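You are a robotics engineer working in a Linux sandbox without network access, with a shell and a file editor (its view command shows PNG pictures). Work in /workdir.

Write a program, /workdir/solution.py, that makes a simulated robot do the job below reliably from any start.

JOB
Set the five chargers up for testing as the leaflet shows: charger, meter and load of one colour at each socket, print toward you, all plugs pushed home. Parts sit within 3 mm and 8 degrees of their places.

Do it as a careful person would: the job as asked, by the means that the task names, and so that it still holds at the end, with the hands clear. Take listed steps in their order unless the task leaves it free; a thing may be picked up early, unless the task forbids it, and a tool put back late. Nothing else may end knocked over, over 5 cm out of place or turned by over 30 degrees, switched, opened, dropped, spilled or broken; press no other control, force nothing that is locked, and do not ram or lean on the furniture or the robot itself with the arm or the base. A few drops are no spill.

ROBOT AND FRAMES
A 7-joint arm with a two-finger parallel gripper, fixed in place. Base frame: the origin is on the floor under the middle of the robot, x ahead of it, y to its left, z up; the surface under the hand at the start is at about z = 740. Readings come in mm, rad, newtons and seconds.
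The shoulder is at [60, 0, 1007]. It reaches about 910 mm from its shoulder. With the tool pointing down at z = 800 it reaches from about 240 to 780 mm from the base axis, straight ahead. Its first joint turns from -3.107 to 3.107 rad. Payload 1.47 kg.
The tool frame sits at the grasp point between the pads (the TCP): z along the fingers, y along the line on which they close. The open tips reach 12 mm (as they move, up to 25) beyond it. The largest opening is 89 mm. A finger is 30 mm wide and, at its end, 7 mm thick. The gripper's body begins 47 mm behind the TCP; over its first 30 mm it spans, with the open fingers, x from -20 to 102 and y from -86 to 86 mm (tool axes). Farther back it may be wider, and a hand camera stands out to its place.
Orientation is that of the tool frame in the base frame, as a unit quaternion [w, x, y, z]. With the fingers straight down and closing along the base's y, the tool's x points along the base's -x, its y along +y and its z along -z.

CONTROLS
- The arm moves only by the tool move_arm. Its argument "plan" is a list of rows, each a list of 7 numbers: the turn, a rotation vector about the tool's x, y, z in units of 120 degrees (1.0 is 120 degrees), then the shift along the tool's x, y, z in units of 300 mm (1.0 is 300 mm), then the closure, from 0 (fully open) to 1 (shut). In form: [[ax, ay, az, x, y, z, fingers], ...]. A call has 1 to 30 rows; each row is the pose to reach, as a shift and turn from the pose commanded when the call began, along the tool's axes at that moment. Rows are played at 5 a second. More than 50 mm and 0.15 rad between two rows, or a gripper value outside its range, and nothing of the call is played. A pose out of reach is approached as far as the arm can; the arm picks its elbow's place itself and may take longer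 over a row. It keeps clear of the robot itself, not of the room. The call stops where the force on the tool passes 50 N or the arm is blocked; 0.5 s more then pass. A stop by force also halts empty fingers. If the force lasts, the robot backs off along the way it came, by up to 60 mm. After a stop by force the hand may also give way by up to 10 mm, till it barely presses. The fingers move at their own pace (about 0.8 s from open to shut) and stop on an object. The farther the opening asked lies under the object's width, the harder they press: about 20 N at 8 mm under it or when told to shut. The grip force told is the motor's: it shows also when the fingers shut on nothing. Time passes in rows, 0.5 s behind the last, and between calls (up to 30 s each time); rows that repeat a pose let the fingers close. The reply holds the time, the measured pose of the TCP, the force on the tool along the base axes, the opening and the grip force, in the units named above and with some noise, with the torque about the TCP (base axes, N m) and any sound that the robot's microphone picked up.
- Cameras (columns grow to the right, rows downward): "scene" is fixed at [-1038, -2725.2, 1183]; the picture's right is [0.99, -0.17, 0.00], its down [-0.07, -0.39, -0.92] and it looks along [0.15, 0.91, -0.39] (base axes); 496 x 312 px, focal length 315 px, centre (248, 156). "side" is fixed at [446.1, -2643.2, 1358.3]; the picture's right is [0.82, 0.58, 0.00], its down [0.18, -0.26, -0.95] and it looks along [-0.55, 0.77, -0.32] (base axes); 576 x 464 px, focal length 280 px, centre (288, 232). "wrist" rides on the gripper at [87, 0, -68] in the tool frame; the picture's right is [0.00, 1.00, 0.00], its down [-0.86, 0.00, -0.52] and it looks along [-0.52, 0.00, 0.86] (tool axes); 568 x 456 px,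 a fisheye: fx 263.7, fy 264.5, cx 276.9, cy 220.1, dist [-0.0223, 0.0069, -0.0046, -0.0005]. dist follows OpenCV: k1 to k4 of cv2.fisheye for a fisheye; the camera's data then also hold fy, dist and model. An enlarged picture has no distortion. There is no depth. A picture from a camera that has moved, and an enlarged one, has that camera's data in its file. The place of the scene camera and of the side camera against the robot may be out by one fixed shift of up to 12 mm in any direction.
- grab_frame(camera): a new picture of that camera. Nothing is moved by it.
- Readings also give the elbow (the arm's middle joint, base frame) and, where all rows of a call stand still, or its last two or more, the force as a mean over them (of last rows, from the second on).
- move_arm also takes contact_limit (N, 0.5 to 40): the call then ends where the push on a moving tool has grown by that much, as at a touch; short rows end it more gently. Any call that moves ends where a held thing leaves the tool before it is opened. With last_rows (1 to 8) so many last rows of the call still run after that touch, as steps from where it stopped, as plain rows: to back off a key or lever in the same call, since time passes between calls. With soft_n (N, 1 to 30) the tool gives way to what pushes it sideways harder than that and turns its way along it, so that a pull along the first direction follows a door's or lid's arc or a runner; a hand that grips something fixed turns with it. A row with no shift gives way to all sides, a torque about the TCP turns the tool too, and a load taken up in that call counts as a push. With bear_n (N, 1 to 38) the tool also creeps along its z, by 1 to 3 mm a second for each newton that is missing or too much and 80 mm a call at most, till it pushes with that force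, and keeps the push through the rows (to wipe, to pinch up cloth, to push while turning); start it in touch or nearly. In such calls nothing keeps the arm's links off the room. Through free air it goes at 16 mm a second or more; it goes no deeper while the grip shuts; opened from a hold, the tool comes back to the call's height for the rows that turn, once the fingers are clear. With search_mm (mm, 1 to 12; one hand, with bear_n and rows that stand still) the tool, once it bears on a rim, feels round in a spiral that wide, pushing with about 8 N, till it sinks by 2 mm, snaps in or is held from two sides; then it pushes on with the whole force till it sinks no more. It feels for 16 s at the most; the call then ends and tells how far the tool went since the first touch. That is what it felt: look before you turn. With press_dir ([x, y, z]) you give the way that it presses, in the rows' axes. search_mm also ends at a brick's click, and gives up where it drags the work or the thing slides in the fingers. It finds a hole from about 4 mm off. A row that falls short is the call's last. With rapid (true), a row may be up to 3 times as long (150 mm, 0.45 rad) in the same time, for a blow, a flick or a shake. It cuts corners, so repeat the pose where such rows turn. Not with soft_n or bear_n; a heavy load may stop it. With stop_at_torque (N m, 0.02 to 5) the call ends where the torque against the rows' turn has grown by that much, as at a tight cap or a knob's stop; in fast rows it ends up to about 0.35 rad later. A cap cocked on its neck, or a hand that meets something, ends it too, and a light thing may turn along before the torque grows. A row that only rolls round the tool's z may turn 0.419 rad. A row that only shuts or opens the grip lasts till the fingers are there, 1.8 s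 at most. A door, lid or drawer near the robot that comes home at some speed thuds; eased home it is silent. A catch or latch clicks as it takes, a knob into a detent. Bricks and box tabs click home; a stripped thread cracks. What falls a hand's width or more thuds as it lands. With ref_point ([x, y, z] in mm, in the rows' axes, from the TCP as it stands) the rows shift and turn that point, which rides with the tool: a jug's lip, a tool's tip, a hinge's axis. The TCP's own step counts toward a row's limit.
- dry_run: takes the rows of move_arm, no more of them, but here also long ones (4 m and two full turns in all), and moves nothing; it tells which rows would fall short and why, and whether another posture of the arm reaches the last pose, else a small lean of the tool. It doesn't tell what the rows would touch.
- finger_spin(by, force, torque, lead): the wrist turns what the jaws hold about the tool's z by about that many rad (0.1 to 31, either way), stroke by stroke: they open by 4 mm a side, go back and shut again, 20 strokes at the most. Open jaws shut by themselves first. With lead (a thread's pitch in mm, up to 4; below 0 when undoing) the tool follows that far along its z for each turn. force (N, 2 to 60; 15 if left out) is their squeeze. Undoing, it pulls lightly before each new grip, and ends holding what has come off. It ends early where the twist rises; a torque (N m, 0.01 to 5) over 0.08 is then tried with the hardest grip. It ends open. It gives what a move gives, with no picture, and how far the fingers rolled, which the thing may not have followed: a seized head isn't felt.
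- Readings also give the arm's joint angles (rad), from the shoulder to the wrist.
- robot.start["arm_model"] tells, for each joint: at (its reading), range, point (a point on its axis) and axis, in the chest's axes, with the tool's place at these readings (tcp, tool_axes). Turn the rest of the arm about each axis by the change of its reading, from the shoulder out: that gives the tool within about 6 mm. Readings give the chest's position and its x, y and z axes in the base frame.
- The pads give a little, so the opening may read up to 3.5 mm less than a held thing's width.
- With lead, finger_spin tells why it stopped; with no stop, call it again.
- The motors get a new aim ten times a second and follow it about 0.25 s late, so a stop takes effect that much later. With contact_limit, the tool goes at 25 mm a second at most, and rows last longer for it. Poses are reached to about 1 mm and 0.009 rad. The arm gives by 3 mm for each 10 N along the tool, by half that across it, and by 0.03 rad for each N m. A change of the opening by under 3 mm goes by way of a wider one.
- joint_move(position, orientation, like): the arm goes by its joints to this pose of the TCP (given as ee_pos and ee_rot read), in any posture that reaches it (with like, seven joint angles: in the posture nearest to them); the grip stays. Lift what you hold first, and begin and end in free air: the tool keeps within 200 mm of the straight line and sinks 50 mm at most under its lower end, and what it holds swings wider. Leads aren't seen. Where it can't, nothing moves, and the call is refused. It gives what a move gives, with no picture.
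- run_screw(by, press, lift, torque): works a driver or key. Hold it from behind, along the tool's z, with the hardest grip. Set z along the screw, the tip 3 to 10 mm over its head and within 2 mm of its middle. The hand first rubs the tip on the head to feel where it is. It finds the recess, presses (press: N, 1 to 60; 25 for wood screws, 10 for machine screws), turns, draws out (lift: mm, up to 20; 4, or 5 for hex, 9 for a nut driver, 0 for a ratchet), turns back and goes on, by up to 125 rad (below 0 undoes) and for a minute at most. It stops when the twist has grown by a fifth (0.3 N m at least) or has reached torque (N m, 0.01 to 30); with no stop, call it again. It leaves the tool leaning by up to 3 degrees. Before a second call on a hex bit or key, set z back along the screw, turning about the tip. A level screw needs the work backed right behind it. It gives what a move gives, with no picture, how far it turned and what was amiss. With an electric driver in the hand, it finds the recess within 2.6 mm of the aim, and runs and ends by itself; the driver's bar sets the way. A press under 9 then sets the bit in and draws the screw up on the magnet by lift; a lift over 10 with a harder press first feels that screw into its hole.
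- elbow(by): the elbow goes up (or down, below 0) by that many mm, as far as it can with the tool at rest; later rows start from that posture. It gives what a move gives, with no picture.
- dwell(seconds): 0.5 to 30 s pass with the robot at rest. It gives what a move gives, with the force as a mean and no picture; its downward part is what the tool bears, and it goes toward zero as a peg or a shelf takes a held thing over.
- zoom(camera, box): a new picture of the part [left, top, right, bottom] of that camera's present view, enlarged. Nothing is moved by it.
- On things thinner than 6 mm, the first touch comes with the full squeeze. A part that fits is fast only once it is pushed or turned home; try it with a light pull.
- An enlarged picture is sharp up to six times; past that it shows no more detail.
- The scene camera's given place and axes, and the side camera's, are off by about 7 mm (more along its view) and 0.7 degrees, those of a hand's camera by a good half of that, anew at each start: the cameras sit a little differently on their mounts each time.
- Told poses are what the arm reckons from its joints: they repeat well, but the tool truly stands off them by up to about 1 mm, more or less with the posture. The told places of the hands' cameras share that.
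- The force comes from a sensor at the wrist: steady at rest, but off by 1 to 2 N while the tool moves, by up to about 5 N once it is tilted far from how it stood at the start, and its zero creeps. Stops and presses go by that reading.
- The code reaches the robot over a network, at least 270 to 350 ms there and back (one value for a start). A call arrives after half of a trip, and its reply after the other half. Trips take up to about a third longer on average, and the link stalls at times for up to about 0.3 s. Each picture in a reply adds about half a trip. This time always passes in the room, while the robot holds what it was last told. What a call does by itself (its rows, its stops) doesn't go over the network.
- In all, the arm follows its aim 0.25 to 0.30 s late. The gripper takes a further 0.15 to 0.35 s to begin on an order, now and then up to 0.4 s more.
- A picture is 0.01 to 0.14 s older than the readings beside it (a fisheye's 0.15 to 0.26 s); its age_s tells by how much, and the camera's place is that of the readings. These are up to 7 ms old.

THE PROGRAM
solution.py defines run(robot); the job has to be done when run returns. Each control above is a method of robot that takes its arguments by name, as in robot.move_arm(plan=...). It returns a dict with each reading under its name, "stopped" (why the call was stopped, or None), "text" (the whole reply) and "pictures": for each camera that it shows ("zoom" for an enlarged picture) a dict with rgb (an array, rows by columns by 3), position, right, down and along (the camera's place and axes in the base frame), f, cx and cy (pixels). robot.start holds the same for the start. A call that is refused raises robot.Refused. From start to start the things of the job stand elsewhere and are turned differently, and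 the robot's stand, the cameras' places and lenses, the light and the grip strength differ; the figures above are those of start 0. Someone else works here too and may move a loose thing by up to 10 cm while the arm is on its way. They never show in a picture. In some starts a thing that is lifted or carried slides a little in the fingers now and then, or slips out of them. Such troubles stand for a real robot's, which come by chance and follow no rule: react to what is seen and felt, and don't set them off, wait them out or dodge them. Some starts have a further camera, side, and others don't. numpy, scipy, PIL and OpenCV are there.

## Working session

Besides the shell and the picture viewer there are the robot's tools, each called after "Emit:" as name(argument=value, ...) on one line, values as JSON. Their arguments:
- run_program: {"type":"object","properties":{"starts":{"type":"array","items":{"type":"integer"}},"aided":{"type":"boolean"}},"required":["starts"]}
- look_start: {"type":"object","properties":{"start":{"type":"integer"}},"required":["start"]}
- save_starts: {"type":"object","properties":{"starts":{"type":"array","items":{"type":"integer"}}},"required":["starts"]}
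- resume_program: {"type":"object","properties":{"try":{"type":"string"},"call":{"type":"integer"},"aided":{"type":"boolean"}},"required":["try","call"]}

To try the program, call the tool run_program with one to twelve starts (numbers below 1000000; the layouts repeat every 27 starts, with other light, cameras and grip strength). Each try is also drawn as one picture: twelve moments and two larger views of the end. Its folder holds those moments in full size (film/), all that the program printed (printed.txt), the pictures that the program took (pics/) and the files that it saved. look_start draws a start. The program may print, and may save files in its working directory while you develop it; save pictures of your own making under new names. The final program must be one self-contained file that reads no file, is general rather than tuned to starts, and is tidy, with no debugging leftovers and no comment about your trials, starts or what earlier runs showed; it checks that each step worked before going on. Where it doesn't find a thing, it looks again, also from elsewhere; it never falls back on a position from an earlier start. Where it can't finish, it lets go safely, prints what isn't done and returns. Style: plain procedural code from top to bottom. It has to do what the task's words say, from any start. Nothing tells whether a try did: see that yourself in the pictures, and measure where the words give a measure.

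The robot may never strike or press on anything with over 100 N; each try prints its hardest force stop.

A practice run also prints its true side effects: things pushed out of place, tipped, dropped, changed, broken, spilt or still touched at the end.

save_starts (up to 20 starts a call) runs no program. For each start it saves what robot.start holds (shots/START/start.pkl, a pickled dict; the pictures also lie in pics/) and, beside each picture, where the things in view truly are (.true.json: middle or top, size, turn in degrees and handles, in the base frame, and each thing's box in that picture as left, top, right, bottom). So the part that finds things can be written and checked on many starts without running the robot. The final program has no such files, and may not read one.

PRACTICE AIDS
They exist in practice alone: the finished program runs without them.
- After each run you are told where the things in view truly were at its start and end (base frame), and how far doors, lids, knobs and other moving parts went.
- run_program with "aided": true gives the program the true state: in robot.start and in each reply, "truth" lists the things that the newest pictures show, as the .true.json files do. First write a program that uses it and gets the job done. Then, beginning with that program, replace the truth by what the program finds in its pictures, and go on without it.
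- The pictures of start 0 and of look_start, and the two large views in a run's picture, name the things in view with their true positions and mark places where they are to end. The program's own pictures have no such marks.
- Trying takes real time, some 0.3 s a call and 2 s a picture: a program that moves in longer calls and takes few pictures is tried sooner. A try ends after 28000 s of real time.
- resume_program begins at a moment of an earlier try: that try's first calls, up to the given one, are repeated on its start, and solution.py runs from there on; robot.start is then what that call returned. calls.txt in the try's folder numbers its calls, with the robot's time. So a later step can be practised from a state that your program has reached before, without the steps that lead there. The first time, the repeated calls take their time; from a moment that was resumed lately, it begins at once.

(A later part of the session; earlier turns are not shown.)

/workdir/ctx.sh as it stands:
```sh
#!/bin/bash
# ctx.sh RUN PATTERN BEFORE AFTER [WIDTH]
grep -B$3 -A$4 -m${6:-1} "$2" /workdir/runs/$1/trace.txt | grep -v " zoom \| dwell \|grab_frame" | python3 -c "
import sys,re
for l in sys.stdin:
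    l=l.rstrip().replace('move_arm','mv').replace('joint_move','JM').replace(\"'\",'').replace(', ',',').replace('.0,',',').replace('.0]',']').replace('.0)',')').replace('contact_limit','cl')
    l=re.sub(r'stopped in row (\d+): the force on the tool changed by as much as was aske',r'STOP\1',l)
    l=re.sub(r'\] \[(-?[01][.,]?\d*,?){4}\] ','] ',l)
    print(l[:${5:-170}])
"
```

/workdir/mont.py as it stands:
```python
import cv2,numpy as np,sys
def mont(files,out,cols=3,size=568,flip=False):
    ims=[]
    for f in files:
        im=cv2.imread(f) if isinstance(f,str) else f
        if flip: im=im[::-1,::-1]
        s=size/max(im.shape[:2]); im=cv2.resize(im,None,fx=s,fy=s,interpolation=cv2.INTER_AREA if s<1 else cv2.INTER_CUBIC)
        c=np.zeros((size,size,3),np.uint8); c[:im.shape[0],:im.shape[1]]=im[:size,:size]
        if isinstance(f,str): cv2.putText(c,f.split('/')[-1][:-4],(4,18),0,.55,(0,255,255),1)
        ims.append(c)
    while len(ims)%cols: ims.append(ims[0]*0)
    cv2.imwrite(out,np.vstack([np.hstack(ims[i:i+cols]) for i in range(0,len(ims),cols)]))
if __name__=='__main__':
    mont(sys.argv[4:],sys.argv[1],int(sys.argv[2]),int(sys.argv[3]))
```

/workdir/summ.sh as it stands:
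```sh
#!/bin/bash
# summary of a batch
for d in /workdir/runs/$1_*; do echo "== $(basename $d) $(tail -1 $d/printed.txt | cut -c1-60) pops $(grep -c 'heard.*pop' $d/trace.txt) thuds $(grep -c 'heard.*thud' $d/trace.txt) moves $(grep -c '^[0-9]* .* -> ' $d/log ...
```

Emit:
run_program(starts=[121,104,106,107,83,118,82,86])

```text
start 121: the program ran to its end; ended at 1556 s after 759 calls; force stops 0; side effects: test charger green is still touched; test charger yellow is still touched; picture: runs/032_start121/film.png
truly, at the start (base frame, mm): white wall charger middle [454.0, 296.0, 760.0], turned -118.0 degrees; blue wall charger middle [438.0, 350.0, 782.0], turned -90.0 degrees; red wall charger middle [412.0, 140.0, 760.0], turned -5.0 degrees; green wall charger middle [278.0, 160.0, 758.0], turned 124.0 degrees; yellow wall charger middle [307.0, 367.0, 760.0], turned 170.0 degrees; white usb meter middle [353.0, 50.0, 782.0], turned -90.0 degrees; blue usb meter middle [353.0, -80.0, 782.0], turned -90.0 degrees; red usb meter middle [353.0, -145.0, 782.0], turned -90.0 degrees; green usb meter middle [353.0, 115.0, 782.0], turned -90.0 degrees; yellow usb meter middle [353.0, -15.0, 782.0], turned -90.0 degrees; white test load middle [325.0, -266.0, 772.0], turned -96.0 degrees; blue test load middle [264.0, -322.0, 764.0], turned 105.0 degrees; red test load middle [456.0, -296.0, 772.0], turned 82.0 degrees; green test load middle [374.0, -474.0, 764.0], turned 141.0 degrees; yellow test load middle [438.0, -250.0, 776.0], turned -90.0 degrees; grey test board middle [448.0, -15.0, 754.0], turned -90.0 degrees
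truly, at the end (base frame, mm): white wall charger middle [489.0, 74.0, 804.0], turned -96.0 degrees; blue wall charger middle [483.0, 10.0, 804.0], turned -96.0 degrees; red wall charger middle [476.0, -54.0, 804.0], turned -96.0 degrees; green wall charger middle [469.0, -119.0, 807.0], turned -96.0 degrees; yellow wall charger middle [505.0, -143.0, 830.0], turned -90.0 degrees; red test load middle [456.0, -297.0, 772.0], turned 82.0 degrees; yellow test load middle [438.0, -251.0, 776.0], turned -90.0 degrees; black test strip middle [476.0, -53.0, 769.0], turned -96.0 degrees; grey test board middle [448.0, -16.0, 754.0], turned -90.0 degrees; charger test leaflet middle [752.0, 85.0, 873.0], turned -89.0 degrees; brown goods board middle [698.0, -360.0, 565.0], turned -90.0 degrees
Setback: the white charger did not go home.
Setback: a move was stopped: stopped in row 3: the force on the tool changed by as much as was asked; the commanded pose now lies on the row's line, a
Setback: a move was stopped: stopped in row 4: the force on the tool changed by as much as was asked; the commanded pose now lies on the row's line, a
Setback: a move was stopped: stopped in row 3: the force on the tool changed by as much as was asked; the commanded pose now lies on the row's line, a
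Setback: a move was stopped: stopped in row 3: the force on the tool changed by as much as was asked; the commanded pose now lies on the row's line, a
Setback: a move was stopped: stopped in row 4: the force on the tool changed by as much as was asked; the commanded pose now lies on the row's line, a
Setback: a move was stopped: stopped in row 2: the force on the tool changed by as much as was asked; the commanded pose now lies on the row's line, a
Setback: a move was stopped: stopped in row 3: the force on the tool changed by as much as was asked; the commanded pose now lies on the row's line, a
Setback: a move was stopped: stopped in row 3: the force on the tool changed by as much as was asked; the commanded pose now lies on the row's line, a
Setback: a move was stopped: stopped in row 3: the force on the tool changed by as much as was asked; the commanded pose now lies on the row's line, a
ABORT setbacks
real 1972 cpu 119 MB 356

start 104: the program ran to its end; ended at 1590 s after 744 calls; force stops 0; side effects: none; picture: runs/032_start104/film.png
truly, at the start (base frame, mm): white wall charger middle [302.0, 669.0, 760.0], turned -60.0 degrees; blue wall charger middle [142.0, 701.0, 758.0], turned 161.0 degrees; red wall charger middle [225.0, 536.0, 782.0], turned -45.0 degrees; green wall charger middle [220.0, 455.0, 760.0], turned -12.0 degrees; yellow wall charger middle [3.0, 558.0, 759.0], turned 7.0 degrees; white usb meter middle [285.0, 356.0, 782.0], turned -45.0 degrees; blue usb meter middle [377.0, 264.0, 782.0], turned -45.0 degrees; red usb meter middle [423.0, 218.0, 782.0], turned -45.0 degrees; green usb meter middle [239.0, 402.0, 782.0], turned -45.0 degrees; yellow usb meter middle [331.0, 310.0, 782.0], turned -45.0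 degrees; white test load middle [477.0, 100.0, 772.0], turned 38.0 degrees; blue test load middle [517.0, 35.0, 772.0], turned 30.0 degrees; red test load middle [693.0, 245.0, 772.0], turned -1.0 degrees; green test load middle [610.0, 94.0, 772.0], turned 146.0 degrees; yellow test load middle [599.0, 186.0, 772.0], turned 131.0 degrees; black test strip middle [437.0, 416.0, 769.0], turned -45.0 degrees
truly, at the end (base frame, mm): white wall charger middle [347.0, 506.0, 804.0], turned -45.0 degrees; blue wall charger middle [392.0, 461.0, 804.0], turned -45.0 degrees; red wall charger middle [437.0, 416.0, 804.0], turned -45.0 degrees; green wall charger middle [483.0, 370.0, 803.0], turned -45.0 degrees; yellow wall charger middle [528.0, 325.0, 804.0], turned -45.0 degrees; white usb meter middle [347.0, 506.0, 857.0], turned -45.0 degrees; blue usb meter middle [392.0, 461.0, 857.0], turned -45.0 degrees; red usb meter middle [437.0, 416.0, 857.0], turned -45.0 degrees; green usb meter middle [483.0, 370.0, 856.0], turned -46.0 degrees; yellow usb meter middle [528.0, 325.0, 856.0], turned -45.0 degrees; white test load middle [347.0, 506.0, 901.0], turned -45.0 degrees; blue test load middle [392.0, 461.0, 901.0], turned -45.0 degrees; red test load middle [437.0, 416.0, 901.0], turned -45.0 degrees; green test load middle [483.0, 370.0, 901.0], turned -45.0 degrees; yellow test load middle [528.0, 325.0, 901.0], turned -45.0 degrees; grey test board middle [398.0, 377.0, 754.0], turned -45.0 degrees
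All five stacks are set up.
real 2097 cpu 194 MB 342

start 106: the program ran to its end; ended at 1828 s after 875 calls; force stops 0; side effects: none; picture: runs/032_start106/film.png
truly, at the start (base frame, mm): white wall charger middle [214.0, 677.0, 760.0], turned 160.0 degrees; blue wall charger middle [76.0, 743.0, 754.0], turned -96.0 degrees; red wall charger middle [185.0, 566.0, 760.0], turned 43.0 degrees; green wall charger middle [101.0, 556.0, 760.0], turned -15.0 degrees; yellow wall charger middle [-27.0, 706.0, 752.0], turned -173.0 degrees; white usb meter middle [214.0, 356.0, 782.0], turned -45.0 degrees; blue usb meter middle [306.0, 264.0, 782.0], turned -45.0 degrees; red usb meter middle [352.0, 218.0, 782.0], turned -45.0 degrees; green usb meter middle [168.0, 402.0, 782.0], turned -45.0 degrees; yellow usb meter middle [260.0, 310.0, 782.0], turned -45.0 degrees; white test load middle [480.0, 148.0, 772.0], turned 97.0 degrees; red test load middle [634.0, 199.0, 772.0], turned -46.0 degrees; green test load middle [627.0, 98.0, 764.0], turned -137.0 degrees; yellow test load middle [456.0, 233.0, 772.0], turned 152.0 degrees; grey test board middle [327.0, 377.0, 754.0], turned -45.0 degrees
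truly, at the end (base frame, mm): white wall charger middle [276.0, 506.0, 804.0], turned -45.0 degrees; blue wall charger middle [321.0, 461.0, 804.0], turned -45.0 degrees; red wall charger middle [367.0, 416.0, 804.0], turned -45.0 degrees; green wall charger middle [412.0, 371.0, 804.0], turned -45.0 degrees; yellow wall charger middle [457.0, 325.0, 804.0], turned -45.0 degrees; white usb meter middle [276.0, 506.0, 857.0], turned -45.0 degrees; blue usb meter middle [321.0, 461.0, 857.0], turned -44.0 degrees; red usb meter middle [367.0, 416.0, 856.0], turned -44.0 degrees; green usb meter middle [412.0, 371.0, 856.0], turned -45.0 degrees; yellow usb meter middle [457.0, 325.0, 856.0], turned -45.0 degrees; white test load middle [276.0, 506.0, 901.0], turned -45.0 degrees; blue test load middle [321.0, 461.0, 901.0], turned -45.0 degrees; red test load middle [367.0, 416.0, 901.0], turned -45.0 degrees; green test load middle [412.0, 371.0, 901.0], turned -45.0 degrees; yellow test load middle [457.0, 325.0, 901.0], turned -45.0 degrees; grey test board middle [327.0, 377.0, 754.0], turned -45.0 degrees
All five stacks are set up.
real 2264 cpu 207 MB 341

start 107: the program ran to its end; ended at 1735 s after 866 calls; force stops 0; side effects: none; picture: runs/032_start107/film.png
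truly, at the start (base frame, mm): white wall charger middle [414.0, 511.0, 760.0], turned 45.0 degrees; blue wall charger middle [183.0, 598.0, 752.0], turned 92.0 degrees; red wall charger middle [337.0, 436.0, 760.0], turned 58.0 degrees; green wall charger middle [283.0, 393.0, 782.0], turned 161.0 degrees; yellow wall charger middle [186.0, 442.0, 760.0], turned 54.0 degrees; white usb meter middle [426.0, 285.0, 782.0], turned -45.0 degrees; green usb meter middle [380.0, 331.0, 782.0], turned -45.0 degrees; yellow usb meter middle [472.0, 239.0, 782.0], turned -45.0 degrees; white test load middle [595.0, 3.0, 764.0], turned 98.0 degrees; red test load middle [801.0, 144.0, 776.0], turned -45.0 degrees; yellow test load middle [739.0, 177.0, 755.0], turned -38.0 degrees
truly, at the end (base frame, mm): white wall charger middle [488.0, 436.0, 804.0], turned -45.0 degrees; blue wall charger middle [534.0, 390.0, 804.0], turned -45.0 degrees; red wall charger middle [579.0, 345.0, 804.0], turned -45.0 degrees; green wall charger middle [624.0, 300.0, 804.0], turned -45.0 degrees; yellow wall charger middle [669.0, 254.0, 804.0], turned -45.0 degrees; white usb meter middle [488.0, 436.0, 857.0], turned -45.0 degrees; blue usb meter middle [534.0, 390.0, 856.0], turned -45.0 degrees; red usb meter middle [579.0, 345.0, 856.0], turned -44.0 degrees; green usb meter middle [624.0, 300.0, 856.0], turned -45.0 degrees; yellow usb meter middle [669.0, 255.0, 856.0], turned -44.0 degrees; white test load middle [488.0, 436.0, 901.0], turned -45.0 degrees; blue test load middle [533.0, 390.0, 901.0], turned -45.0 degrees; red test load middle [579.0, 345.0, 901.0], turned -45.0 degrees; green test load middle [624.0, 300.0, 901.0], turned -46.0 degrees; yellow test load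 middle [669.0, 255.0, 901.0], turned -45.0 degrees
All five stacks are set up.
real 2176 cpu 121 MB 550

start 83: the program ran to its end; ended at 1810 s after 837 calls; force stops 0; side effects: none; picture: runs/032_start83/film.png
truly, at the start (base frame, mm): white wall charger middle [295.0, 643.0, 759.0], turned -56.0 degrees; blue wall charger middle [114.0, 537.0, 760.0], turned 74.0 degrees; red wall charger middle [237.0, 558.0, 760.0], turned -40.0 degrees; green wall charger middle [188.0, 440.0, 760.0], turned 49.0 degrees; yellow wall charger middle [64.0, 489.0, 760.0], turned -63.0 degrees; white usb meter middle [250.0, 320.0, 782.0], turned -45.0 degrees; blue usb meter middle [342.0, 228.0, 782.0], turned -45.0 degrees; red usb meter middle [387.0, 182.0, 782.0], turned -45.0 degrees; green usb meter middle [204.0, 366.0, 782.0], turned -45.0 degrees; yellow usb meter middle [296.0, 274.0, 782.0], turned -45.0 degrees; white test load middle [390.0, 57.0, 764.0], turned -71.0 degrees; blue test load middle [435.0, 32.0, 764.0], turned 45.0 degrees; red test load middle [575.0, 194.0, 772.0], turned 156.0 degrees; green test load middle [552.0, 106.0, 772.0], turned 9.0 degrees; yellow test load middle [472.0, 155.0, 755.0], turned 129.0 degrees; grey test board middle [363.0, 342.0, 754.0], turned -45.0 degrees
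truly, at the end (base frame, mm): white wall charger middle [311.0, 471.0, 804.0], turned -45.0 degrees; blue wall charger middle [356.0, 426.0, 804.0], turned -45.0 degrees; red wall charger middle [402.0, 381.0, 804.0], turned -45.0 degrees; green wall charger middle [447.0, 335.0, 804.0], turned -45.0 degrees; yellow wall charger middle [492.0, 290.0, 804.0], turned -45.0 degrees; white usb meter middle [311.0, 471.0, 857.0], turned -45.0 degrees; blue usb meter middle [356.0, 426.0, 856.0], turned -45.0 degrees; red usb meter middle [402.0, 381.0, 856.0], turned -45.0 degrees; green usb meter middle [447.0, 335.0, 857.0], turned -45.0 degrees; yellow usb meter middle [492.0, 290.0, 857.0], turned -45.0 degrees; white test load middle [311.0, 471.0, 901.0], turned -46.0 degrees; blue test load middle [356.0, 426.0, 901.0], turned -45.0 degrees; red test load middle [402.0, 381.0, 901.0], turned -45.0 degrees; green test load middle [447.0, 335.0, 901.0], turned -45.0 degrees; yellow test load middle [492.0, 290.0, 901.0], turned -44.0 degrees; grey test board middle [363.0, 342.0, 754.0], turned -45.0 degrees
Setback: the red charger did not go home.
All five stacks are set up.
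real 2294 cpu 189 MB 344

start 118: the program ran to its end; ended at 1585 s after 785 calls; force stops 0; side effects: none; picture: runs/032_start118/film.png
truly, at the start (base frame, mm): white wall charger middle [221.0, 537.0, 760.0], turned -179.0 degrees; blue wall charger middle [83.0, 535.0, 758.0], turned 24.0 degrees; red wall charger middle [284.0, 361.0, 760.0], turned -94.0 degrees; green wall charger middle [114.0, 396.0, 766.0], turned -52.0 degrees; yellow wall charger middle [14.0, 518.0, 758.0], turned -178.0 degrees; white usb meter middle [320.0, 250.0, 782.0], turned -45.0 degrees; blue usb meter middle [412.0, 158.0, 782.0], turned -45.0 degrees; red usb meter middle [458.0, 112.0, 782.0], turned -45.0 degrees; green usb meter middle [274.0, 296.0, 782.0], turned -45.0 degrees; yellow usb meter middle [366.0, 204.0, 782.0], turned -45.0 degrees; white test load middle [540.0, 96.0, 755.0], turned -62.0 degrees; blue test load middle [654.0, -67.0, 772.0], turned -99.0 degrees; red test load middle [742.0, 167.0, 772.0], turned -17.0 degrees; green test load middle [646.0, -13.0, 772.0], turned 16.0 degrees; yellow test load middle [593.0, 98.0, 776.0], turned -45.0 degrees; black test strip middle [472.0, 310.0, 769.0], turned -45.0 degrees
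truly, at the end (base frame, mm): white wall charger middle [382.0, 401.0, 804.0], turned -45.0 degrees; blue wall charger middle [427.0, 355.0, 804.0], turned -45.0 degrees; red wall charger middle [473.0, 310.0, 804.0], turned -45.0 degrees; green wall charger middle [518.0, 264.0, 804.0], turned -45.0 degrees; yellow wall charger middle [563.0, 219.0, 804.0], turned -45.0 degrees; white usb meter middle [382.0, 400.0, 856.0], turned -45.0 degrees; blue usb meter middle [427.0, 355.0, 856.0], turned -45.0 degrees; red usb meter middle [473.0, 310.0, 857.0], turned -45.0 degrees; green usb meter middle [518.0, 264.0, 856.0], turned -45.0 degrees; yellow usb meter middle [563.0, 219.0, 856.0], turned -45.0 degrees; white test load middle [382.0, 400.0, 901.0], turned -45.0 degrees; blue test load middle [427.0, 355.0, 901.0], turned -45.0 degrees; red test load middle [473.0, 310.0, 901.0], turned -45.0 degrees; green test load middle [518.0, 264.0, 901.0], turned -45.0 degrees; yellow test load middle [563.0, 219.0, 901.0], turned -45.0 degrees; grey test board middle [434.0, 271.0, 754.0], turned -45.0 degrees
All five stacks are set up.
real 1985 cpu 108 MB 341

start 82: the program ran to its end; ended at 1404 s after 678 calls; force stops 1, the hardest at 50 N; side effects: none; picture: runs/032_start82/film.png
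truly, at the start (base frame, mm): white wall charger middle [546.0, -215.0, 760.0], turned 24.0 degrees; blue wall charger middle [510.0, -40.0, 752.0], turned 0.0 degrees; red wall charger middle [405.0, -152.0, 760.0], turned -62.0 degrees; green wall charger middle [332.0, -84.0, 760.0], turned -72.0 degrees; yellow wall charger middle [419.0, 0.0, 757.0], turned 59.0 degrees; white usb meter middle [214.0, -285.0, 782.0], turned -135.0 degrees; blue usb meter middle [122.0, -377.0, 782.0], turned -135.0 degrees; red usb meter middle [76.0, -423.0, 782.0], turned -135.0 degrees; green usb meter middle [260.0, -239.0, 782.0], turned -135.0 degrees; yellow usb meter middle [168.0, -331.0, 782.0], turned -135.0 degrees; white test load middle [40.0, -489.0, 772.0], turned -126.0 degrees; blue test load middle [-44.0, -585.0, 772.0], turned 32.0 degrees; red test load middle [111.0, -647.0, 772.0], turned 140.0 degrees; green test load middle [-57.0, -682.0, 764.0], turned -177.0 degrees; yellow test load middle [83.0, -513.0, 772.0], turned -76.0 degrees; black test strip middle [274.0, -437.0, 769.0], turned -135.0 degrees
truly, at the end (base frame, mm): white wall charger middle [365.0, -347.0, 804.0], turned -135.0 degrees; blue wall charger middle [319.0, -392.0, 804.0], turned -135.0 degrees; red wall charger middle [274.0, -438.0, 804.0], turned -135.0 degrees; green wall charger middle [229.0, -483.0, 804.0], turned -135.0 degrees; yellow wall charger middle [184.0, -528.0, 803.0], turned -135.0 degrees; white usb meter middle [365.0, -347.0, 856.0], turned -135.0 degrees; blue usb meter middle [319.0, -392.0, 856.0], turned -135.0 degrees; red usb meter middle [274.0, -438.0, 856.0], turned -135.0 degrees; green usb meter middle [229.0, -483.0, 856.0], turned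 -135.0 degrees; yellow usb meter middle [184.0, -528.0, 856.0], turned -135.0 degrees; white test load middle [365.0, -347.0, 901.0], turned -135.0 degrees; blue test load middle [319.0, -392.0, 901.0], turned -135.0 degrees; red test load middle [274.0, -437.0, 901.0], turned -135.0 degrees; green test load middle [229.0, -483.0, 901.0], turned -135.0 degrees; yellow test load middle [184.0, -528.0, 901.0], turned -135.0 degrees; black test strip middle [274.0, -437.0, 769.0], turned -135.0 degrees
All five stacks are set up.
real 1752 cpu 70 MB 341

start 86: the program ran to its end; ended at 1772 s after 869 calls; force stops 0; side effects: none; picture: runs/032_start86/film.png
truly, at the start (base frame, mm): white wall charger middle [259.0, 655.0, 760.0], turned -43.0 degrees; blue wall charger middle [1.0, 674.0, 752.0], turned 12.0 degrees; red wall charger middle [190.0, 501.0, 782.0], turned -45.0 degrees; green wall charger middle [184.0, 419.0, 760.0], turned -83.0 degrees; yellow wall charger middle [-30.0, 553.0, 752.0], turned 95.0 degrees; white usb meter middle [250.0, 320.0, 782.0], turned -45.0 degrees; blue usb meter middle [342.0, 228.0, 782.0], turned -45.0 degrees; red usb meter middle [387.0, 182.0, 782.0], turned -45.0 degrees; green usb meter middle [204.0, 366.0, 782.0], turned -45.0 degrees; yellow usb meter middle [296.0, 274.0, 782.0], turned -45.0 degrees; white test load middle [433.0, 33.0, 764.0], turned -101.0 degrees; blue test load middle [561.0, -42.0, 764.0], turned 20.0 degrees; red test load middle [614.0, 125.0, 772.0], turned -19.0 degrees; yellow test load middle [522.0, 168.0, 776.0], turned -45.0 degrees; grey test board middle [363.0, 342.0, 754.0], turned -45.0 degrees
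truly, at the end (base frame, mm): white wall charger middle [311.0, 471.0, 804.0], turned -45.0 degrees; blue wall charger middle [357.0, 426.0, 804.0], turned -45.0 degrees; red wall charger middle [402.0, 381.0, 804.0], turned -45.0 degrees; green wall charger middle [448.0, 335.0, 804.0], turned -45.0 degrees; yellow wall charger middle [493.0, 290.0, 804.0], turned -45.0 degrees; white usb meter middle [311.0, 471.0, 856.0], turned -45.0 degrees; blue usb meter middle [357.0, 426.0, 856.0], turned -45.0 degrees; red usb meter middle [402.0, 381.0, 857.0], turned -45.0 degrees; green usb meter middle [448.0, 335.0, 856.0], turned -45.0 degrees; yellow usb meter middle [493.0, 290.0, 856.0], turned -46.0 degrees; white test load middle [311.0, 471.0, 901.0], turned -45.0 degrees; blue test load middle [357.0, 426.0, 901.0], turned -45.0 degrees; red test load middle [402.0, 380.0, 901.0], turned -44.0 degrees; green test load middle [448.0, 335.0, 901.0], turned -44.0 degrees; yellow test load middle [493.0, 290.0, 901.0], turned -44.0 degrees; grey test board middle [363.0, 342.0, 754.0], turned -45.0 degrees
All five stacks are set up.
real 2161 cpu 115 MB 555
```

```bash
cd /workdir; ./summ.sh 032 | cut -c1-110 | grep -v "a move was stopped"; grep -v "^found" runs/032_start121/log.txt | cut -c1-130 | head -70
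```

```text
== 032_start104 real 2097 cpu 194 MB 342 pops 0 thuds 0 moves 19 searches 0 refused 0
PRINT All five stacks are set up.
== 032_start106 real 2264 cpu 207 MB 341 pops 0 thuds 0 moves 21 searches 0 refused 1
nothing at [-44.  63.  37.] (np.float64(0.02718723263761627), 'blue', 'load')
nothing at [-20.  60.  62.] None
PRINT All five stacks are set up.
== 032_start107 real 2176 cpu 121 MB 550 pops 0 thuds 0 moves 18 searches 0 refused 1
nothing at [  6. 123.  65.] None
nothing at [-212.  164.   11.] None
nothing at [-212.   72.   10.] (np.float64(0.07923092382645047), 'white', 'load')
nothing at [-213. -108.    9.] None
PRINT All five stacks are set up.
== 032_start118 real 1985 cpu 108 MB 341 pops 0 thuds 0 moves 20 searches 0 refused 0
PRINT All five stacks are set up.
== 032_start121 real 1972 cpu 119 MB 356 pops 0 thuds 0 moves 10 searches 0 refused 7
nothing at [-44. -62.  37.] (np.float64(0.3455884289084307), 'white', 'meter')
PRINT Setback: the white charger did not go home.
ABORT setbacks
== 032_start82 real 1752 cpu 70 MB 341 pops 0 thuds 0 moves 15 searches 0 refused 1
PRINT All five stacks are set up.
== 032_start83 real 2294 cpu 189 MB 344 pops 0 thuds 0 moves 19 searches 0 refused 2
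PRINT Setback: the red charger did not go home.
PRINT All five stacks are set up.
== 032_start86 real 2161 cpu 115 MB 555 pops 1 thuds 0 moves 18 searches 0 refused 1
nothing at [-22.  59.  66.] None
nothing at [ -45. -133.   34.] None
nothing at [-212.   56.   12.] None
nothing at [-17. 117.  66.] None
  fastened green 1 True
PRINT All five stacks are set up.
calibration 0.13 10 [-1.4  1.  -1.8] 740.3703551108345
leaflet 0.57 [144. 100.   0.] 0.0
nothing at [-44. -62.  37.] (np.float64(0.3455884289084307), 'white', 'meter')
427 blue charger -> goal cost 0.0 36.0 50.0 [0, 0]
  second look 0.95 110 0.1 0.4 ink 0.7
  gripped 36.0 23 [-1.2 -0.2 -1.1]
  in hand 0.95 [-0.2   0.21 -0.33] [ 0.7 -0.  -0. ]
  lowered [0.3 0.1 9.3] [ 0.9 -0.2 -4.9] idle [-1.  -0.2 -0.8]
  pushed 0 [ 0.2 -0.   4.4] 0.2
  in hand 0.9 [-0.17  0.15 -0.1 ] [ 0.3 -0.  -0. ]
  pressed 4.0 0 [ 1.3 -0.1  4.1] [-1.4  0.  -0.6]
  pressed 18.0 1 [ 2.7 -0.7 -0.5] [-4.2 -0.3 14.6]
501 red charger -> goal cost 2.5 36.0 50.0 [60, 30]
  second look 0.98 126 0.4 0.4 ink 1.0
  gripped 36.0 23 [-0.5 -0.4 -0.3]
  in hand 0.99 [-0.02  0.84 -0.21] [-1.  0.  0.]
  lowered [-0.3  0.1 10.3] [ 0.9  0.4 -5.3] idle [-1.2 -0.2 -0.8]
  pushed 0 [ 0.  -0.1  4.8] 0.5
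  in hand 1.0 [-0.02  0.38 -0.22] [-0.8 -0.   0. ]
  pressed 4.0 0 [ 1.4 -0.4  4.4] [-0.8 -0.3 -0.2]
  pressed 18.0 1 [ 2.8 -1.4 -0.4] [-3.7 -0.8 15.5]
574 white charger -> goal cost 2.3 36.0 50.0 [40, 50]
  second look 0.99 79 0.5 0.1 ink 0.3
  gripped 36.0 23 [-0.5 -0.5 -0.9]
refused [ 0.07  0.03  0.2   2.   -1.04  0.62  1.82] [-0.62 -0.47  0.79  2.4  -2.6  -0.24  2.94]
led [ 0.01 -0.47  0.13  2.73 -1.31  0.05  1.43] (np.float64(0.6047262297715803), np.float64(0.46941022070210225))
  in hand 1.0 [ 0.04  6.08 -0.41] [ 4.5 -0.   0. ]
  in hand 0.93 [0.01 0.15 0.54] [0.5 0.  0. ]
  lowered [-0.7  0.4 18.4] [ 0.5  0.  -0.7] idle [-0.5  0.  -0.6]
  lowered [ 0.4  0.2 18.4] [-1.   0.1  1.2] idle [-0.2 -0.1 -0.9]
  lowered [-0.1 -0.3 18.4] [-1.   0.5  0. ] idle [-0.5  0.  -0.9]
  lowered [0.2 1.8 9. ] [ 2.1  0.3 -5. ] idle [-0.3  0.  -1.1]
  pushed 0 [-0.1  1.6  4.4] 0.2
  in hand 0.99 [ 0.02 -0.37  0.09] [-0.4  0.  -0. ]
  pressed 4.0 0 [1.6 0.7 4.2] [-0.6 -0.1 -0.3]
  pressed 18.0 0 [2.  0.8 0.7] [-2.   0.  12.9]
PRINT Setback: the white charger did not go home.
  pressed 4.0 0 [-0.  -0.   0.8] [-0.6 -0.2 -0.6]
  pressed 18.0 1 [ 0.5  0.4 -1. ] [-2.4 -0.7 16.7]
770 green charger -> flat cost 2.0 36.0 50.0 [11, 0]
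  second look 0.96 120 0.3 0.5 ink 1.0
  gripped 36.0 23 [-1.   0.5 -0.9]
refused [ 1.42 -0.26 -0.49  2.55  2.71 -0.75  0.65] [ 0.89  0.06 -0.22  2.16  1.36  0.12 -0.  ]
led [ 2.38 -0.25 -1.72  2.31  0.37 -0.1   0.78] (np.float64(0.9358719796128678), np.float64(0.3726116905098279))
refused [ 2.38 -0.25 -1.72  2.31  0.37 -0.1   0.78] [ 0.38  0.39  0.03  1.77 -0.01  0.98 -0.63]
led [ 2.71 -0.64 -2.11  1.74 -0.6   1.12 -0.25] (np.float64(0.6344755330492705), np.float64(0.3152350548076833))
refused [ 2.71 -0.64 -2.11  1.74 -0.6   1.12 -0.25] [ 0.39  0.46  0.02  1.82 -0.01  0.86 -0.63]
led [ 1.09  0.62 -0.8   1.8   0.53  0.96 -0.99] (np.float64(0.7940227672067419), np.float64(0.3432944759512719))
  in hand 0.87 [-0.03 -0.12 -0.36] [1.1 0.  0. ]
953 green charger -> goal cost 2.2 36.0 50.0 [30, 60]
  second look 0.84 110 0.4 0.8 ink 0.7
  gripped 36.0 23 [-0.5  0.  -1.2]
  in hand 0.98 [0.07 0.2  0.27] [ 0.3 -0.   0. ]
  lowered [ 0.4 -0.3  6.3] [-0.1  1.  -0.2] idle [-0.3  0.4 -0.8]
  pushed 0 [-0.1 -0.2  4.7] 1.2
  in hand 0.98 [0.06 0.06 0.15] [ 0.1 -0.   0. ]
  pressed 4.0 0 [ 1.8 -0.7  3.9] [-0.8  0.  -0.7]
  pressed 18.0 1 [ 1.7 -0.2 -0.9] [-3.   0.2 14.2]
1029 yellow charger -> goal cost 5.2 36.0 43.0 [60, 30]
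  second look 0.95 122 0.3 0.5 ink 1.0
  gripped 36.0 23 [-0.8 -0.2 -1.1]
refused [ 0.65 -0.26 -1.6   2.    0.49  1.5   2.09] [ 2.13  0.4  -2.5   2.58  0.88  0.54  2.09]
led [ 0.22 -0.41 -0.62  2.65 -0.1   0.35  2.8 ] (np.float64(0.7907343933884314), np.float64(0.25279120643389813))
  in hand 0.83 [ 0.03  2.27 -0.98] [ 2.8 -0.  -0. ]
  in hand 0.84 [0.14 4.87 1.17] [ 7.6 -0.   0. ]
  in hand 0.86 [ 0.18 -0.31  0.2 ] [ 0.3 -0.   0. ]
PRINT Setback: a move was stopped: stopped in row 3: the force on the tool changed by as much as was asked; the commanded pose now
  in hand 0.85 [ 0.18 -0.2   0.11] [ 0.1 -0.   0. ]
PRINT Setback: a move was stopped: stopped in row 4: the force on the tool changed by as much as was asked; the commanded pose now
  in hand 0.85 [ 0.17  0.04 -0.02] [-0. -0.  0.]
```

```bash
cd /workdir && ./ctx.sh 032_start121 "1029 yellow charger" 3 52 210 1
```

```text
#   pressed 18.0 1 [ 1.7 -0.2 -0.9] [-3.   0.2 14.2]
494 1025.1 mv {bear_n: 1,soft_n: 2.608276253029822,rows: 9,to: [0,0,0,1]} [501.3,-79.7,860]  [-1,0.2,-0.1] 0.0
495 1028.8 mv {cl: 5,rows: 6,to: [0,0,-60,1]} [501.4,-79.9,920.1]  [-0.5,0.5,-0.9] 0.0
# 1029 yellow charger -> goal cost 5.2 36.0 43.0 [60,30]
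496 1032.5 mv {rows: 4,to: [0,0,0,0.52]} [501.3,-80,920]  [-0.7,0.2,-0.8] 43.6
497 1035.2 JM {like: [1.08,-0.46,-0.93,2.47,1.26,0.49,1.23]} [531.4,143.6,1028.1] [1.03,-0.428,-0.885,2.466,1.295,0.525,1.211] 43.6
498 1038.0 JM {like: [1.88,-0.89,-1.39,2.74,2.53,0.03,2.63]} [291.1,283,867] [1.881,-0.901,-1.398,2.74,2.525,0.033,2.632] [-0.8,0.3,-0.8] 43.6
499 1039.3 JM {like: [2.03,-0.76,-1.61,2.77,2.32,0.26,2.79]} [292,282.6,817.1] [2.026,-0.766,-1.607,2.772,2.33,0.246,2.772] [-1,0.7,-0.8] 43.6
#   second look 0.95 122 0.3 0.5 ink 1.0
502 1043.1 mv {cl: 5,rows: 4,to: [-0.6,0.5,15,0.52]} [294.7,295.1,809.4]  [-0.7,-0.1,-1] 43.6
503 1046.2 mv {cl: 5,rows: 6,to: [-0.3,-0.1,45.1,0.52]} [301.3,333.8,786.4]  [-0.7,0.1,-0.5] 43.6
504 1048.5 mv {rows: 4,to: [0,0,0,1]} [301.4,333.4,786.1]  [-0.8,-0.2,-1.1] 36.0
#   gripped 36.0 23 [-0.8 -0.2 -1.1]
505 1050.7 mv {cl: 12,rows: 4,to: [21.7,0.2,-12.4,1]} [301.2,333.8,811.3]  [-0.9,0.3,-1] 36.0
506 1052.7 mv {rows: 5,to: [30.4,0.3,-17.3,1]} [301.3,333,846.7]  [-1,0.2,-1.2] 36.0
507 1056.0 JM {like: [1.54,-0.56,-0.94,2.33,1.52,0.75,2.73]} [424.2,352.3,1175.4] [1.518,-0.543,-0.929,2.328,1.534,0.77,2.723] 36.0
508 1058.2 JM {like: [0.87,-0.46,-0.01,2.07,0.61,1.13,2.73]} [257,397.5,1191.1] [0.881,-0.456,-0.019,2.072,0.611,1.133,2.726] 36.0
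509 1060.9 JM {like: [0.76,-0.36,-0.8,2.04,0.55,1.31,2.41]} [483.7,85.5,1123.3] [0.744,-0.358,-0.784,2.039,0.553,1.307,2.409] [-1.5,0.3,-1] 36.0
510 1063.7 JM {like: [0.65,-0.27,-1.59,2,0.49,1.49,2.09]} [382.4,-253.5,1023.6] [0.651,-0.255,-1.597,1.998,0.494,1.496,2.089] 36.0
   REFUSED JM {like: [2.13,0.4,-2.5,2.58,0.88,0.54,2.09]} it found no way there; nothing moved
# refused [ 0.65 -0.26 -1.6   2.    0.49  1.5   2.09] [ 2.13  0.4  -2.5   2.58  0.88  0.54  2.09]
511 1067.0 mv {rows: 7,to: [-6.6,-7,29.7,1]} [400.4,-241.3,1001.4]  [-1.2,0.5,-0.8] 36.0
512 1069.6 mv {rows: 7,to: [-4.9,-4.4,27.8,1]} [415.2,-228.2,980.7]  [-0.8,0.5,-1.2] 36.0
513 1071.8 mv {rows: 7,to: [-4.2,-2.8,24.6,1]} [427.2,-215.9,962.6]  [-0.9,0.8,-0.9] 36.0
514 1074.1 mv {rows: 7,to: [-3.1,-1.7,21.8,1]} [436.9,-206.1,946]  [-1,0.6,-1] 36.0
515 1076.4 mv {rows: 7,to: [-2.6,0.9,18.8,1]} [445,-194.9,932.4]  [-1.3,0.5,-1.3] 36.0
516 1078.7 mv {rows: 7,to: [-2.1,1.1,14.4,1]} [451.4,-187.4,921.9]  [-1.1,0.6,-0.7] 36.0
517 1080.9 mv {rows: 7,to: [-1.9,2.9,11.5,1]} [456.3,-179.2,913.6]  [-0.5,0.4,-0.9] 36.0
518 1083.2 mv {rows: 7,to: [-2.5,3.3,7,1]} [460.5,-174.2,910.3]  [-0.8,0,-0.9] 36.0
519 1085.4 mv {rows: 7,to: [-2.7,4.5,5,1]} [464.2,-168.8,908.1]  [-0.7,0.7,-0.8] 36.0
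520 1087.7 mv {rows: 7,to: [-3.5,5.4,0.8,1]} [467.6,-163,910.2]  [-0.9,0.4,-1.1] 36.0
521 1089.8 mv {rows: 6,to: [-3.4,3.9,-1.8,1]} [469.9,-159.4,912.8]  [-0.7,0.3,-0.8] 36.0
522 1091.8 mv {rows: 6,to: [-4.5,4.5,-4.9,1]} [472.1,-156.5,920.2]  [-0.6,0.8,-0.9] 36.0
523 1093.9 mv {rows: 6,to: [-4.3,5.2,-5.3,1]} [474.3,-152.3,927]  [-0.6,0.7,-1] 36.0
524 1096.0 mv {rows: 6,to: [-4.6,5,-7.9,1]} [475,-148.3,937.2]  [-0.4,0.4,-1.1] 36.0
525 1098.0 mv {rows: 6,to: [-5.1,4.9,-8,1]} [475.5,-143.1,946.4]  [-0.5,0.4,-0.7] 36.0
# led [ 0.22 -0.41 -0.62  2.65 -0.1   0.35  2.8 ] (np.float64(0.7907343933884314),np.float64(0.25279120643389813))
526 1102.0 JM {like: [2.07,0.27,-2.38,2.62,1.04,0.38,1.94]} [476.1,-143.9,897.1] [1.95,0.305,-2.265,2.609,1.089,0.421,1.908] 36.0
527 1104.2 mv {cl: 5,rows: 4,to: [11.8,0.3,20.1,1]} [475.5,-143,873.3]  [-0.6,0.6,-0.9] 36.0
#   in hand 0.83 [ 0.03  2.27 -0.98] [ 2.8 -0.  -0. ]
529 1107.6 mv {cl: 5,rows: 4,to: [-12.6,-0,-21.6,1]} [475.5,-143.1,898.4]  [-0.9,0.4,-1.3] 36.0
530 1109.7 JM {like: [2.14,0.56,-2.64,2.39,0.68,0.87,2.29]} [475.2,-142.5,1058.9] [2.025,0.593,-2.559,2.384,0.752,0.915,2.236] [-0.3,0.4,-1.4] 36.0
531 1112.3 JM {like: [0.9,0.13,-1.32,2.12,0.34,1.21,2.31]} [464.7,-115.3,919.7] [0.867,0.112,-1.281,2.121,0.323,1.208,2.321] [-1,0.2,-1.5] 36.0
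532 1114.9 JM {like: [-0.33,-0.3,0,1.85,0,1.55,2.32]} [429.4,-126.9,1143.9] [-0.332,-0.297,0.002,1.845,0,1.557,2.323] 36.0
533 1117.3 JM {like: [-0.33,-0.21,0,2.64,0.54,0.3,2.32]} [475.8,-143.4,899.2] [-0.333,-0.213,0.002,2.646,0.532,0.295,2.328] [-0.8,0.5,-1.5] 36.0
534 1119.5 mv {cl: 5,rows: 4,to: [10.4,-0.1,20.6,1]} [476,-143.7,876.4]  [-0.8,0.6,-0.5] 36.0
#   in hand 0.84 [0.14 4.87 1.17] [ 7.6 -0.   0. ]
536 1122.9 mv {cl: 5,rows: 4,to: [-11.6,0,-22.2,1]} [475.9,-143.8,901.4]  [-1,0.6,-1.2] 36.0
537 1124.3 JM {like: [-0.39,-0.18,0.04,2.55,0.28,0.46,2.55]} [477.7,-143.8,901.8] [-0.429,-0.18,0.073,2.552,0.302,0.464,2.534] 36.0
538 1126.5 mv {cl: 5,rows: 4,to: [7.9,0.1,21.7,1]} [477.2,-143.6,878.6]  [-1.1,0.5,-0.8] 36.0
#   in hand 0.86 [ 0.18 -0.31  0.2 ] [ 0.3 -0.   0. ]
```

```bash
cd /workdir && grep " zoom " runs/032_start121/trace.txt | awk '$1>470 && $1<560 {print $1}' | tr '\n' ' '; ls runs/032_start121/pics/*zoom.png | wc -l; ls runs/032_start121/pics/*zoom.png | tail -22 | tr '\n' ' '; grep -c " zoom " runs/032_start121/trace.txt; ls runs/032_start121/film
```

```text
478 485 501 528 535 539 545 551 557 102
runs/032_start121/pics/599_zoom.png runs/032_start121/pics/603_zoom.png runs/032_start121/pics/609_zoom.png runs/032_start121/pics/615_zoom.png runs/032_start121/pics/621_zoom.png runs/032_start121/pics/643_zoom.png runs/032_start121/pics/646_zoom.png runs/032_start121/pics/649_zoom.png runs/032_start121/pics/654_zoom.png runs/032_start121/pics/665_zoom.png runs/032_start121/pics/676_zoom.png runs/032_start121/pics/711_zoom.png runs/032_start121/pics/718_zoom.png runs/032_start121/pics/725_zoom.png runs/032_start121/pics/732_zoom.png runs/032_start121/pics/754_zoom.png runs/032_start121/pics/758_zoom.png runs/032_start121/pics/761_zoom.png runs/032_start121/pics/766_zoom.png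 runs/032_start121/pics/778_zoom.png runs/032_start121/pics/788_zoom.png runs/032_start121/pics/823_zoom.png 102
00_0s.png
01_48s.png
02_93s.png
03_138s.png
04_220s.png
05_361s.png
06_560s.png
07_730s.png
08_903s.png
09_1058s.png
10_1303s.png
11_1556s.png
```

```bash
cd /workdir && python3 - <<'E'
import re,glob
from mont import mont
z=[int(l.split()[0]) for l in open('runs/032_start121/trace.txt') if ' zoom ' in l]
f=sorted(glob.glob('runs/032_start121/pics/*zoom.png'))
m=dict(zip(z,f)); print([(k,m[k][-12:]) for k in (478,485,528,535,539,545)])
mont([m[k] for k in (478,485,528,535,539,545)],'v/m.png',3,400)
E
```

```text
[(478, '538_zoom.png'), (485, '545_zoom.png'), (528, '591_zoom.png'), (535, '599_zoom.png'), (539, '603_zoom.png'), (545, '609_zoom.png')]
```

View /workdir/v/m.png

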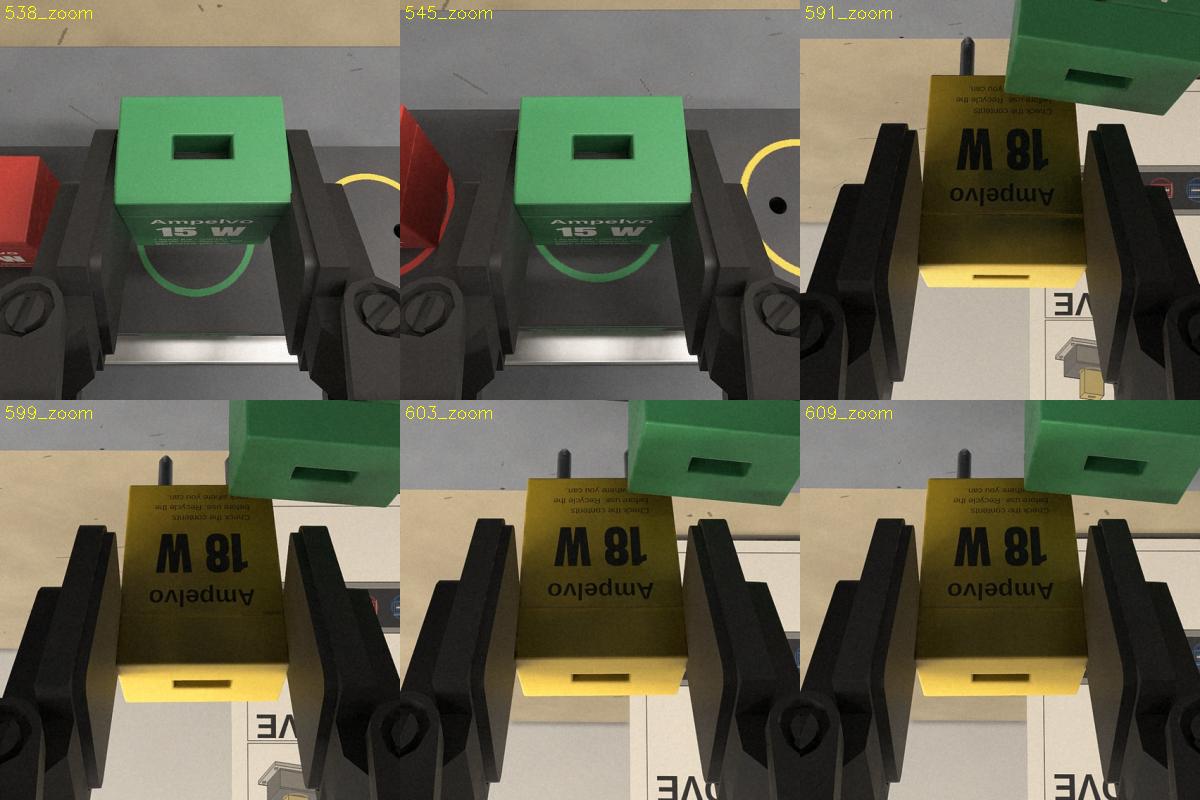

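```bash
cd /workdir && sed -n '494,498p;508,513p;524,529p' runs/032_start121/calls.txt | cut -c1-330
```

```text
494 1025.1 s move_arm
495 1028.8 s move_arm
496 1032.5 s move_arm
497 1035.2 s joint_move
498 1038.0 s joint_move
508 1058.2 s joint_move
509 1060.9 s joint_move
510 1063.7 s joint_move
511 1067.0 s move_arm
512 1069.6 s move_arm
513 1071.8 s move_arm
524 1096.0 s move_arm
525 1098.0 s move_arm
526 1102.0 s joint_move
527 1104.2 s move_arm
528 1104.5 s zoom
529 1107.6 s move_arm
```

```bash
cd /workdir && grep "^52[5-7] " runs/032_start121/trace.txt | cut -c1-300; cat > solution.py <<'E'
import numpy as np
def run(robot):
    def show(tag):
        out={}
        for cam in ('scene','wrist'):
            for t in robot.grab_frame(camera=cam).get('truth') or []:
                if any(k in t['name'] for k in ('strip','green wall','red wall','yellow wall')): out[t['name']]=(t['centre'],t.get('yaw'),t.get('tilt'))
        print(tag,out)
    show('at 525')
    import re
    l=[l for l in open('/workdir/runs/032_start121/trace.txt') if l.startswith('526 ')][0]
    v=[eval(x) for x in re.findall(r'\[[^\]]*\]',l)]
    r=robot.joint_move(position=v[1],orientation=(np.array(v[2])/np.linalg.norm(v[2])).tolist(),like=v[0]); print(r['text'][:600])
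    show('at 526')
E
```

```text
525 1098.0 move_arm {'rows': 6, 'to': [-5.1, 4.9, -8.0, 1.0]} [475.5, -143.1, 946.4] [0.257, -0.001, 0.966, -0.001]  [-0.5, 0.4, -0.7] 36.0  
526 1102.0 joint_move {'like': [2.07, 0.27, -2.38, 2.62, 1.04, 0.38, 1.94]} [476.1, -143.9, 897.1] [0.257, -0.002, 0.966, 0.0] [1.95, 0.305, -2.265, 2.609, 1.089, 0.421, 1.908] [-0.6, 0.7, -1.1] 36.0  
527 1104.2 move_arm {'contact_limit': 5.0, 'rows': 4, 'to': [11.8, 0.3, 20.1, 1.0]} [475.5, -143.0, 873.3] [0.261, 0.002, 0.965, -0.001]  [-0.6, 0.6, -0.9] 36.0  
```

Emit:
resume_program(try="032_start121", call=525, aided=true)

```text
start 121: the program crashed; ended at 1097 s after 3 calls; force stops 0; side effects: test charger yellow is still touched; picture: runs/033_start121/film.png
truly, at the start (base frame, mm): white wall charger middle [454.0, 296.0, 760.0], turned -118.0 degrees; blue wall charger middle [438.0, 350.0, 782.0], turned -90.0 degrees; red wall charger middle [412.0, 140.0, 760.0], turned -5.0 degrees; green wall charger middle [278.0, 160.0, 758.0], turned 124.0 degrees; yellow wall charger middle [307.0, 367.0, 760.0], turned 170.0 degrees; white usb meter middle [353.0, 50.0, 782.0], turned -90.0 degrees; blue usb meter middle [353.0, -80.0, 782.0], turned -90.0 degrees; red usb meter middle [353.0, -145.0, 782.0], turned -90.0 degrees; green usb meter middle [353.0, 115.0, 782.0], turned -90.0 degrees; yellow usb meter middle [353.0, -15.0, 782.0], turned -90.0 degrees; white test load middle [325.0, -266.0, 772.0], turned -96.0 degrees; blue test load middle [264.0, -322.0, 764.0], turned 105.0 degrees; red test load middle [456.0, -296.0, 772.0], turned 82.0 degrees; green test load middle [374.0, -474.0, 764.0], turned 141.0 degrees; yellow test load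 middle [438.0, -250.0, 776.0], turned -90.0 degrees; grey test board middle [448.0, -15.0, 754.0], turned -90.0 degrees
truly, at the end (base frame, mm): white wall charger middle [503.0, 113.0, 804.0], turned -90.0 degrees; blue wall charger middle [503.0, 49.0, 804.0], turned -90.0 degrees; red wall charger middle [503.0, -15.0, 804.0], turned -90.0 degrees; green wall charger middle [503.0, -79.0, 807.0], turned -90.0 degrees; yellow wall charger middle [502.0, -143.0, 912.0], turned -90.0 degrees; white usb meter middle [353.0, 50.0, 782.0], turned -90.0 degrees; blue usb meter middle [353.0, -80.0, 782.0], turned -90.0 degrees; red usb meter middle [353.0, -145.0, 782.0], turned -90.0 degrees; yellow usb meter middle [353.0, -15.0, 782.0], turned -90.0 degrees; red test load middle [456.0, -296.0, 772.0], turned 82.0 degrees; yellow test load middle [438.0, -250.0, 776.0], turned -90.0 degrees; black test strip middle [503.0, -15.0, 769.0], turned -90.0 degrees; grey test board middle [448.0, -15.0, 754.0], turned -90.0 degrees; charger test leaflet middle [752.0, 85.0, 873.0], turned -89.0 degrees
at 525 {'red wall charger': ([503.0, -15.0, 804.0], -90.0, 1), 'green wall charger': ([503.0, -79.0, 807.0], -90.0, 1), 'yellow wall charger': ([502.0, -143.0, 912.0], -90.0, 2), 'black test strip': ([503.0, -15.0, 769.0], -90.0, 0)}
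Traceback (most recent call last):
  File "solution.py", line 13, in run
    r=robot.joint_move(position=v[1],orientation=(np.array(v[2])/np.linalg.norm(v[2])).tolist(),like=v[0]); print(r['text'][:600])
Refused: it found no way there; nothing moved
```

```bash
cd /workdir && grep "^4\(8[6-9]\|9[0-7]\) " runs/032_start121/trace.txt | cut -c1-250; cat > solution.py <<'E'
import numpy as np,re
def run(robot):
    def show(tag):
        out={}
        for cam in ('scene','wrist'):
            for t in robot.grab_frame(camera=cam).get('truth') or []:
                if any(k in t['name'] for k in ('strip','green wall','red wall','yellow wall')): out[t['name']]=(t['centre'],t.get('yaw'),t.get('tilt'))
        print(tag,out)
    l=[l for l in open('/workdir/runs/032_start121/trace.txt') if l.startswith('526 ')][0]
    v=[eval(x) for x in re.findall(r'\[[^\]]*\]',l)]
    rng=np.random.default_rng(0)
    for i in range(25):
        try:
            o=np.array(v[2])+rng.normal(size=4)*.002
            r=robot.joint_move(position=(np.array(v[1])+rng.normal(size=3)*.7).tolist(),orientation=(o/np.linalg.norm(o)).tolist(),like=(np.array(v[0])+rng.normal(size=7)*.01).tolist()); print(i,r['text'][:600]); break
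        except robot.Refused: pass
    show('at 526')
E
```

```text
486 999.7 move_arm {'rows': 4, 'to': [0.0, 0.0, 0.0, 0.44]} [483.0, -79.5, 829.2] [0.002, 0.864, -0.002, 0.503]  [-0.3, 0.4, -0.2] 50.4  
487 1003.4 move_arm {'contact_limit': 5.0, 'rows': 7, 'to': [0.0, -0.0, -60.0, 0.44]} [431.2, -79.2, 858.6] [0.002, 0.864, -0.002, 0.503]  [-0.4, 0.7, -0.6] 50.4  
488 1006.2 move_arm {'rows': 4, 'to': [0.0, 0.0, 0.0, 1.0]} [431.2, -79.2, 858.7] [0.002, 0.864, -0.002, 0.503]  [-0.3, 0.3, -0.3] 0.0  
489 1009.0 joint_move {'like': [0.52, -0.55, -1.05, 2.53, -1.45, 0.68, 0.73]} [441.3, -277.7, 954.9] [0.26, 0.933, -0.104, 0.226] [0.478, -0.511, -1.018, 2.529, -1.422, 0.646, 0.712] [-0.2, 0.1, -0.5] 0.0  
490 1011.8 joint_move {'like': [0.27, -0.01, -0.44, 2.19, -0.01, 0.96, -0.17]} [502.5, -79.6, 920.8] [0.0, 1.0, -0.001, -0.001] [0.295, -0.014, -0.471, 2.194, -0.007, 0.962, -0.171] [-0.9, 0.1, -0.4] 0.0  
491 1014.6 move_arm {'contact_limit': 5.0, 'rows': 5, 'to': [8.6, 1.0, 39.4, 1.0]} [511.1, -80.3, 881.2] [0.0, 1.0, -0.001, -0.001]  [-0.6, 0.1, -0.8] 0.0  
492 1019.8 move_arm {'contact_limit': 4.0, 'rows': 30, 'to': [-11.1, -1.0, 26.6, 1.0]} [504.4, -80.3, 865.0] [0.0, 1.0, 0.003, 0.0]  [-0.8, 0.0, -0.7] 0.0 stopped in row 22: the force on the tool changed by as much as was ask 
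493 1022.5 move_arm {'bear_n': 17.2, 'soft_n': 2.608276253029822, 'rows': 9, 'to': [0.0, 0.0, 0.0, 1.0]} [504.2, -79.8, 860.2] [0.0, 1.0, 0.003, 0.003]  [-3.0, 0.2, 14.2] 0.0  heard: snap
494 1025.1 move_arm {'bear_n': 1.0, 'soft_n': 2.608276253029822, 'rows': 9, 'to': [0.0, 0.0, 0.0, 1.0]} [501.3, -79.7, 860.0] [0.0, 1.0, 0.003, 0.0]  [-1.0, 0.2, -0.1] 0.0  
495 1028.8 move_arm {'contact_limit': 5.0, 'rows': 6, 'to': [0.0, 0.0, -60.0, 1.0]} [501.4, -79.9, 920.1] [0.0, 1.0, 0.003, 0.0]  [-0.5, 0.5, -0.9] 0.0  
496 1032.5 move_arm {'rows': 4, 'to': [0.0, 0.0, 0.0, 0.52]} [501.3, -80.0, 920.0] [0.0, 1.0, 0.003, 0.0]  [-0.7, 0.2, -0.8] 43.6  
497 1035.2 joint_move {'like': [1.08, -0.46, -0.93, 2.47, 1.26, 0.49, 1.23]} [531.4, 143.6, 1028.1] [0.465, -0.385, 0.751, 0.268] [1.03, -0.428, -0.885, 2.466, 1.295, 0.525, 1.211] [-1.1, 0.4, -0.5] 43.6  
```

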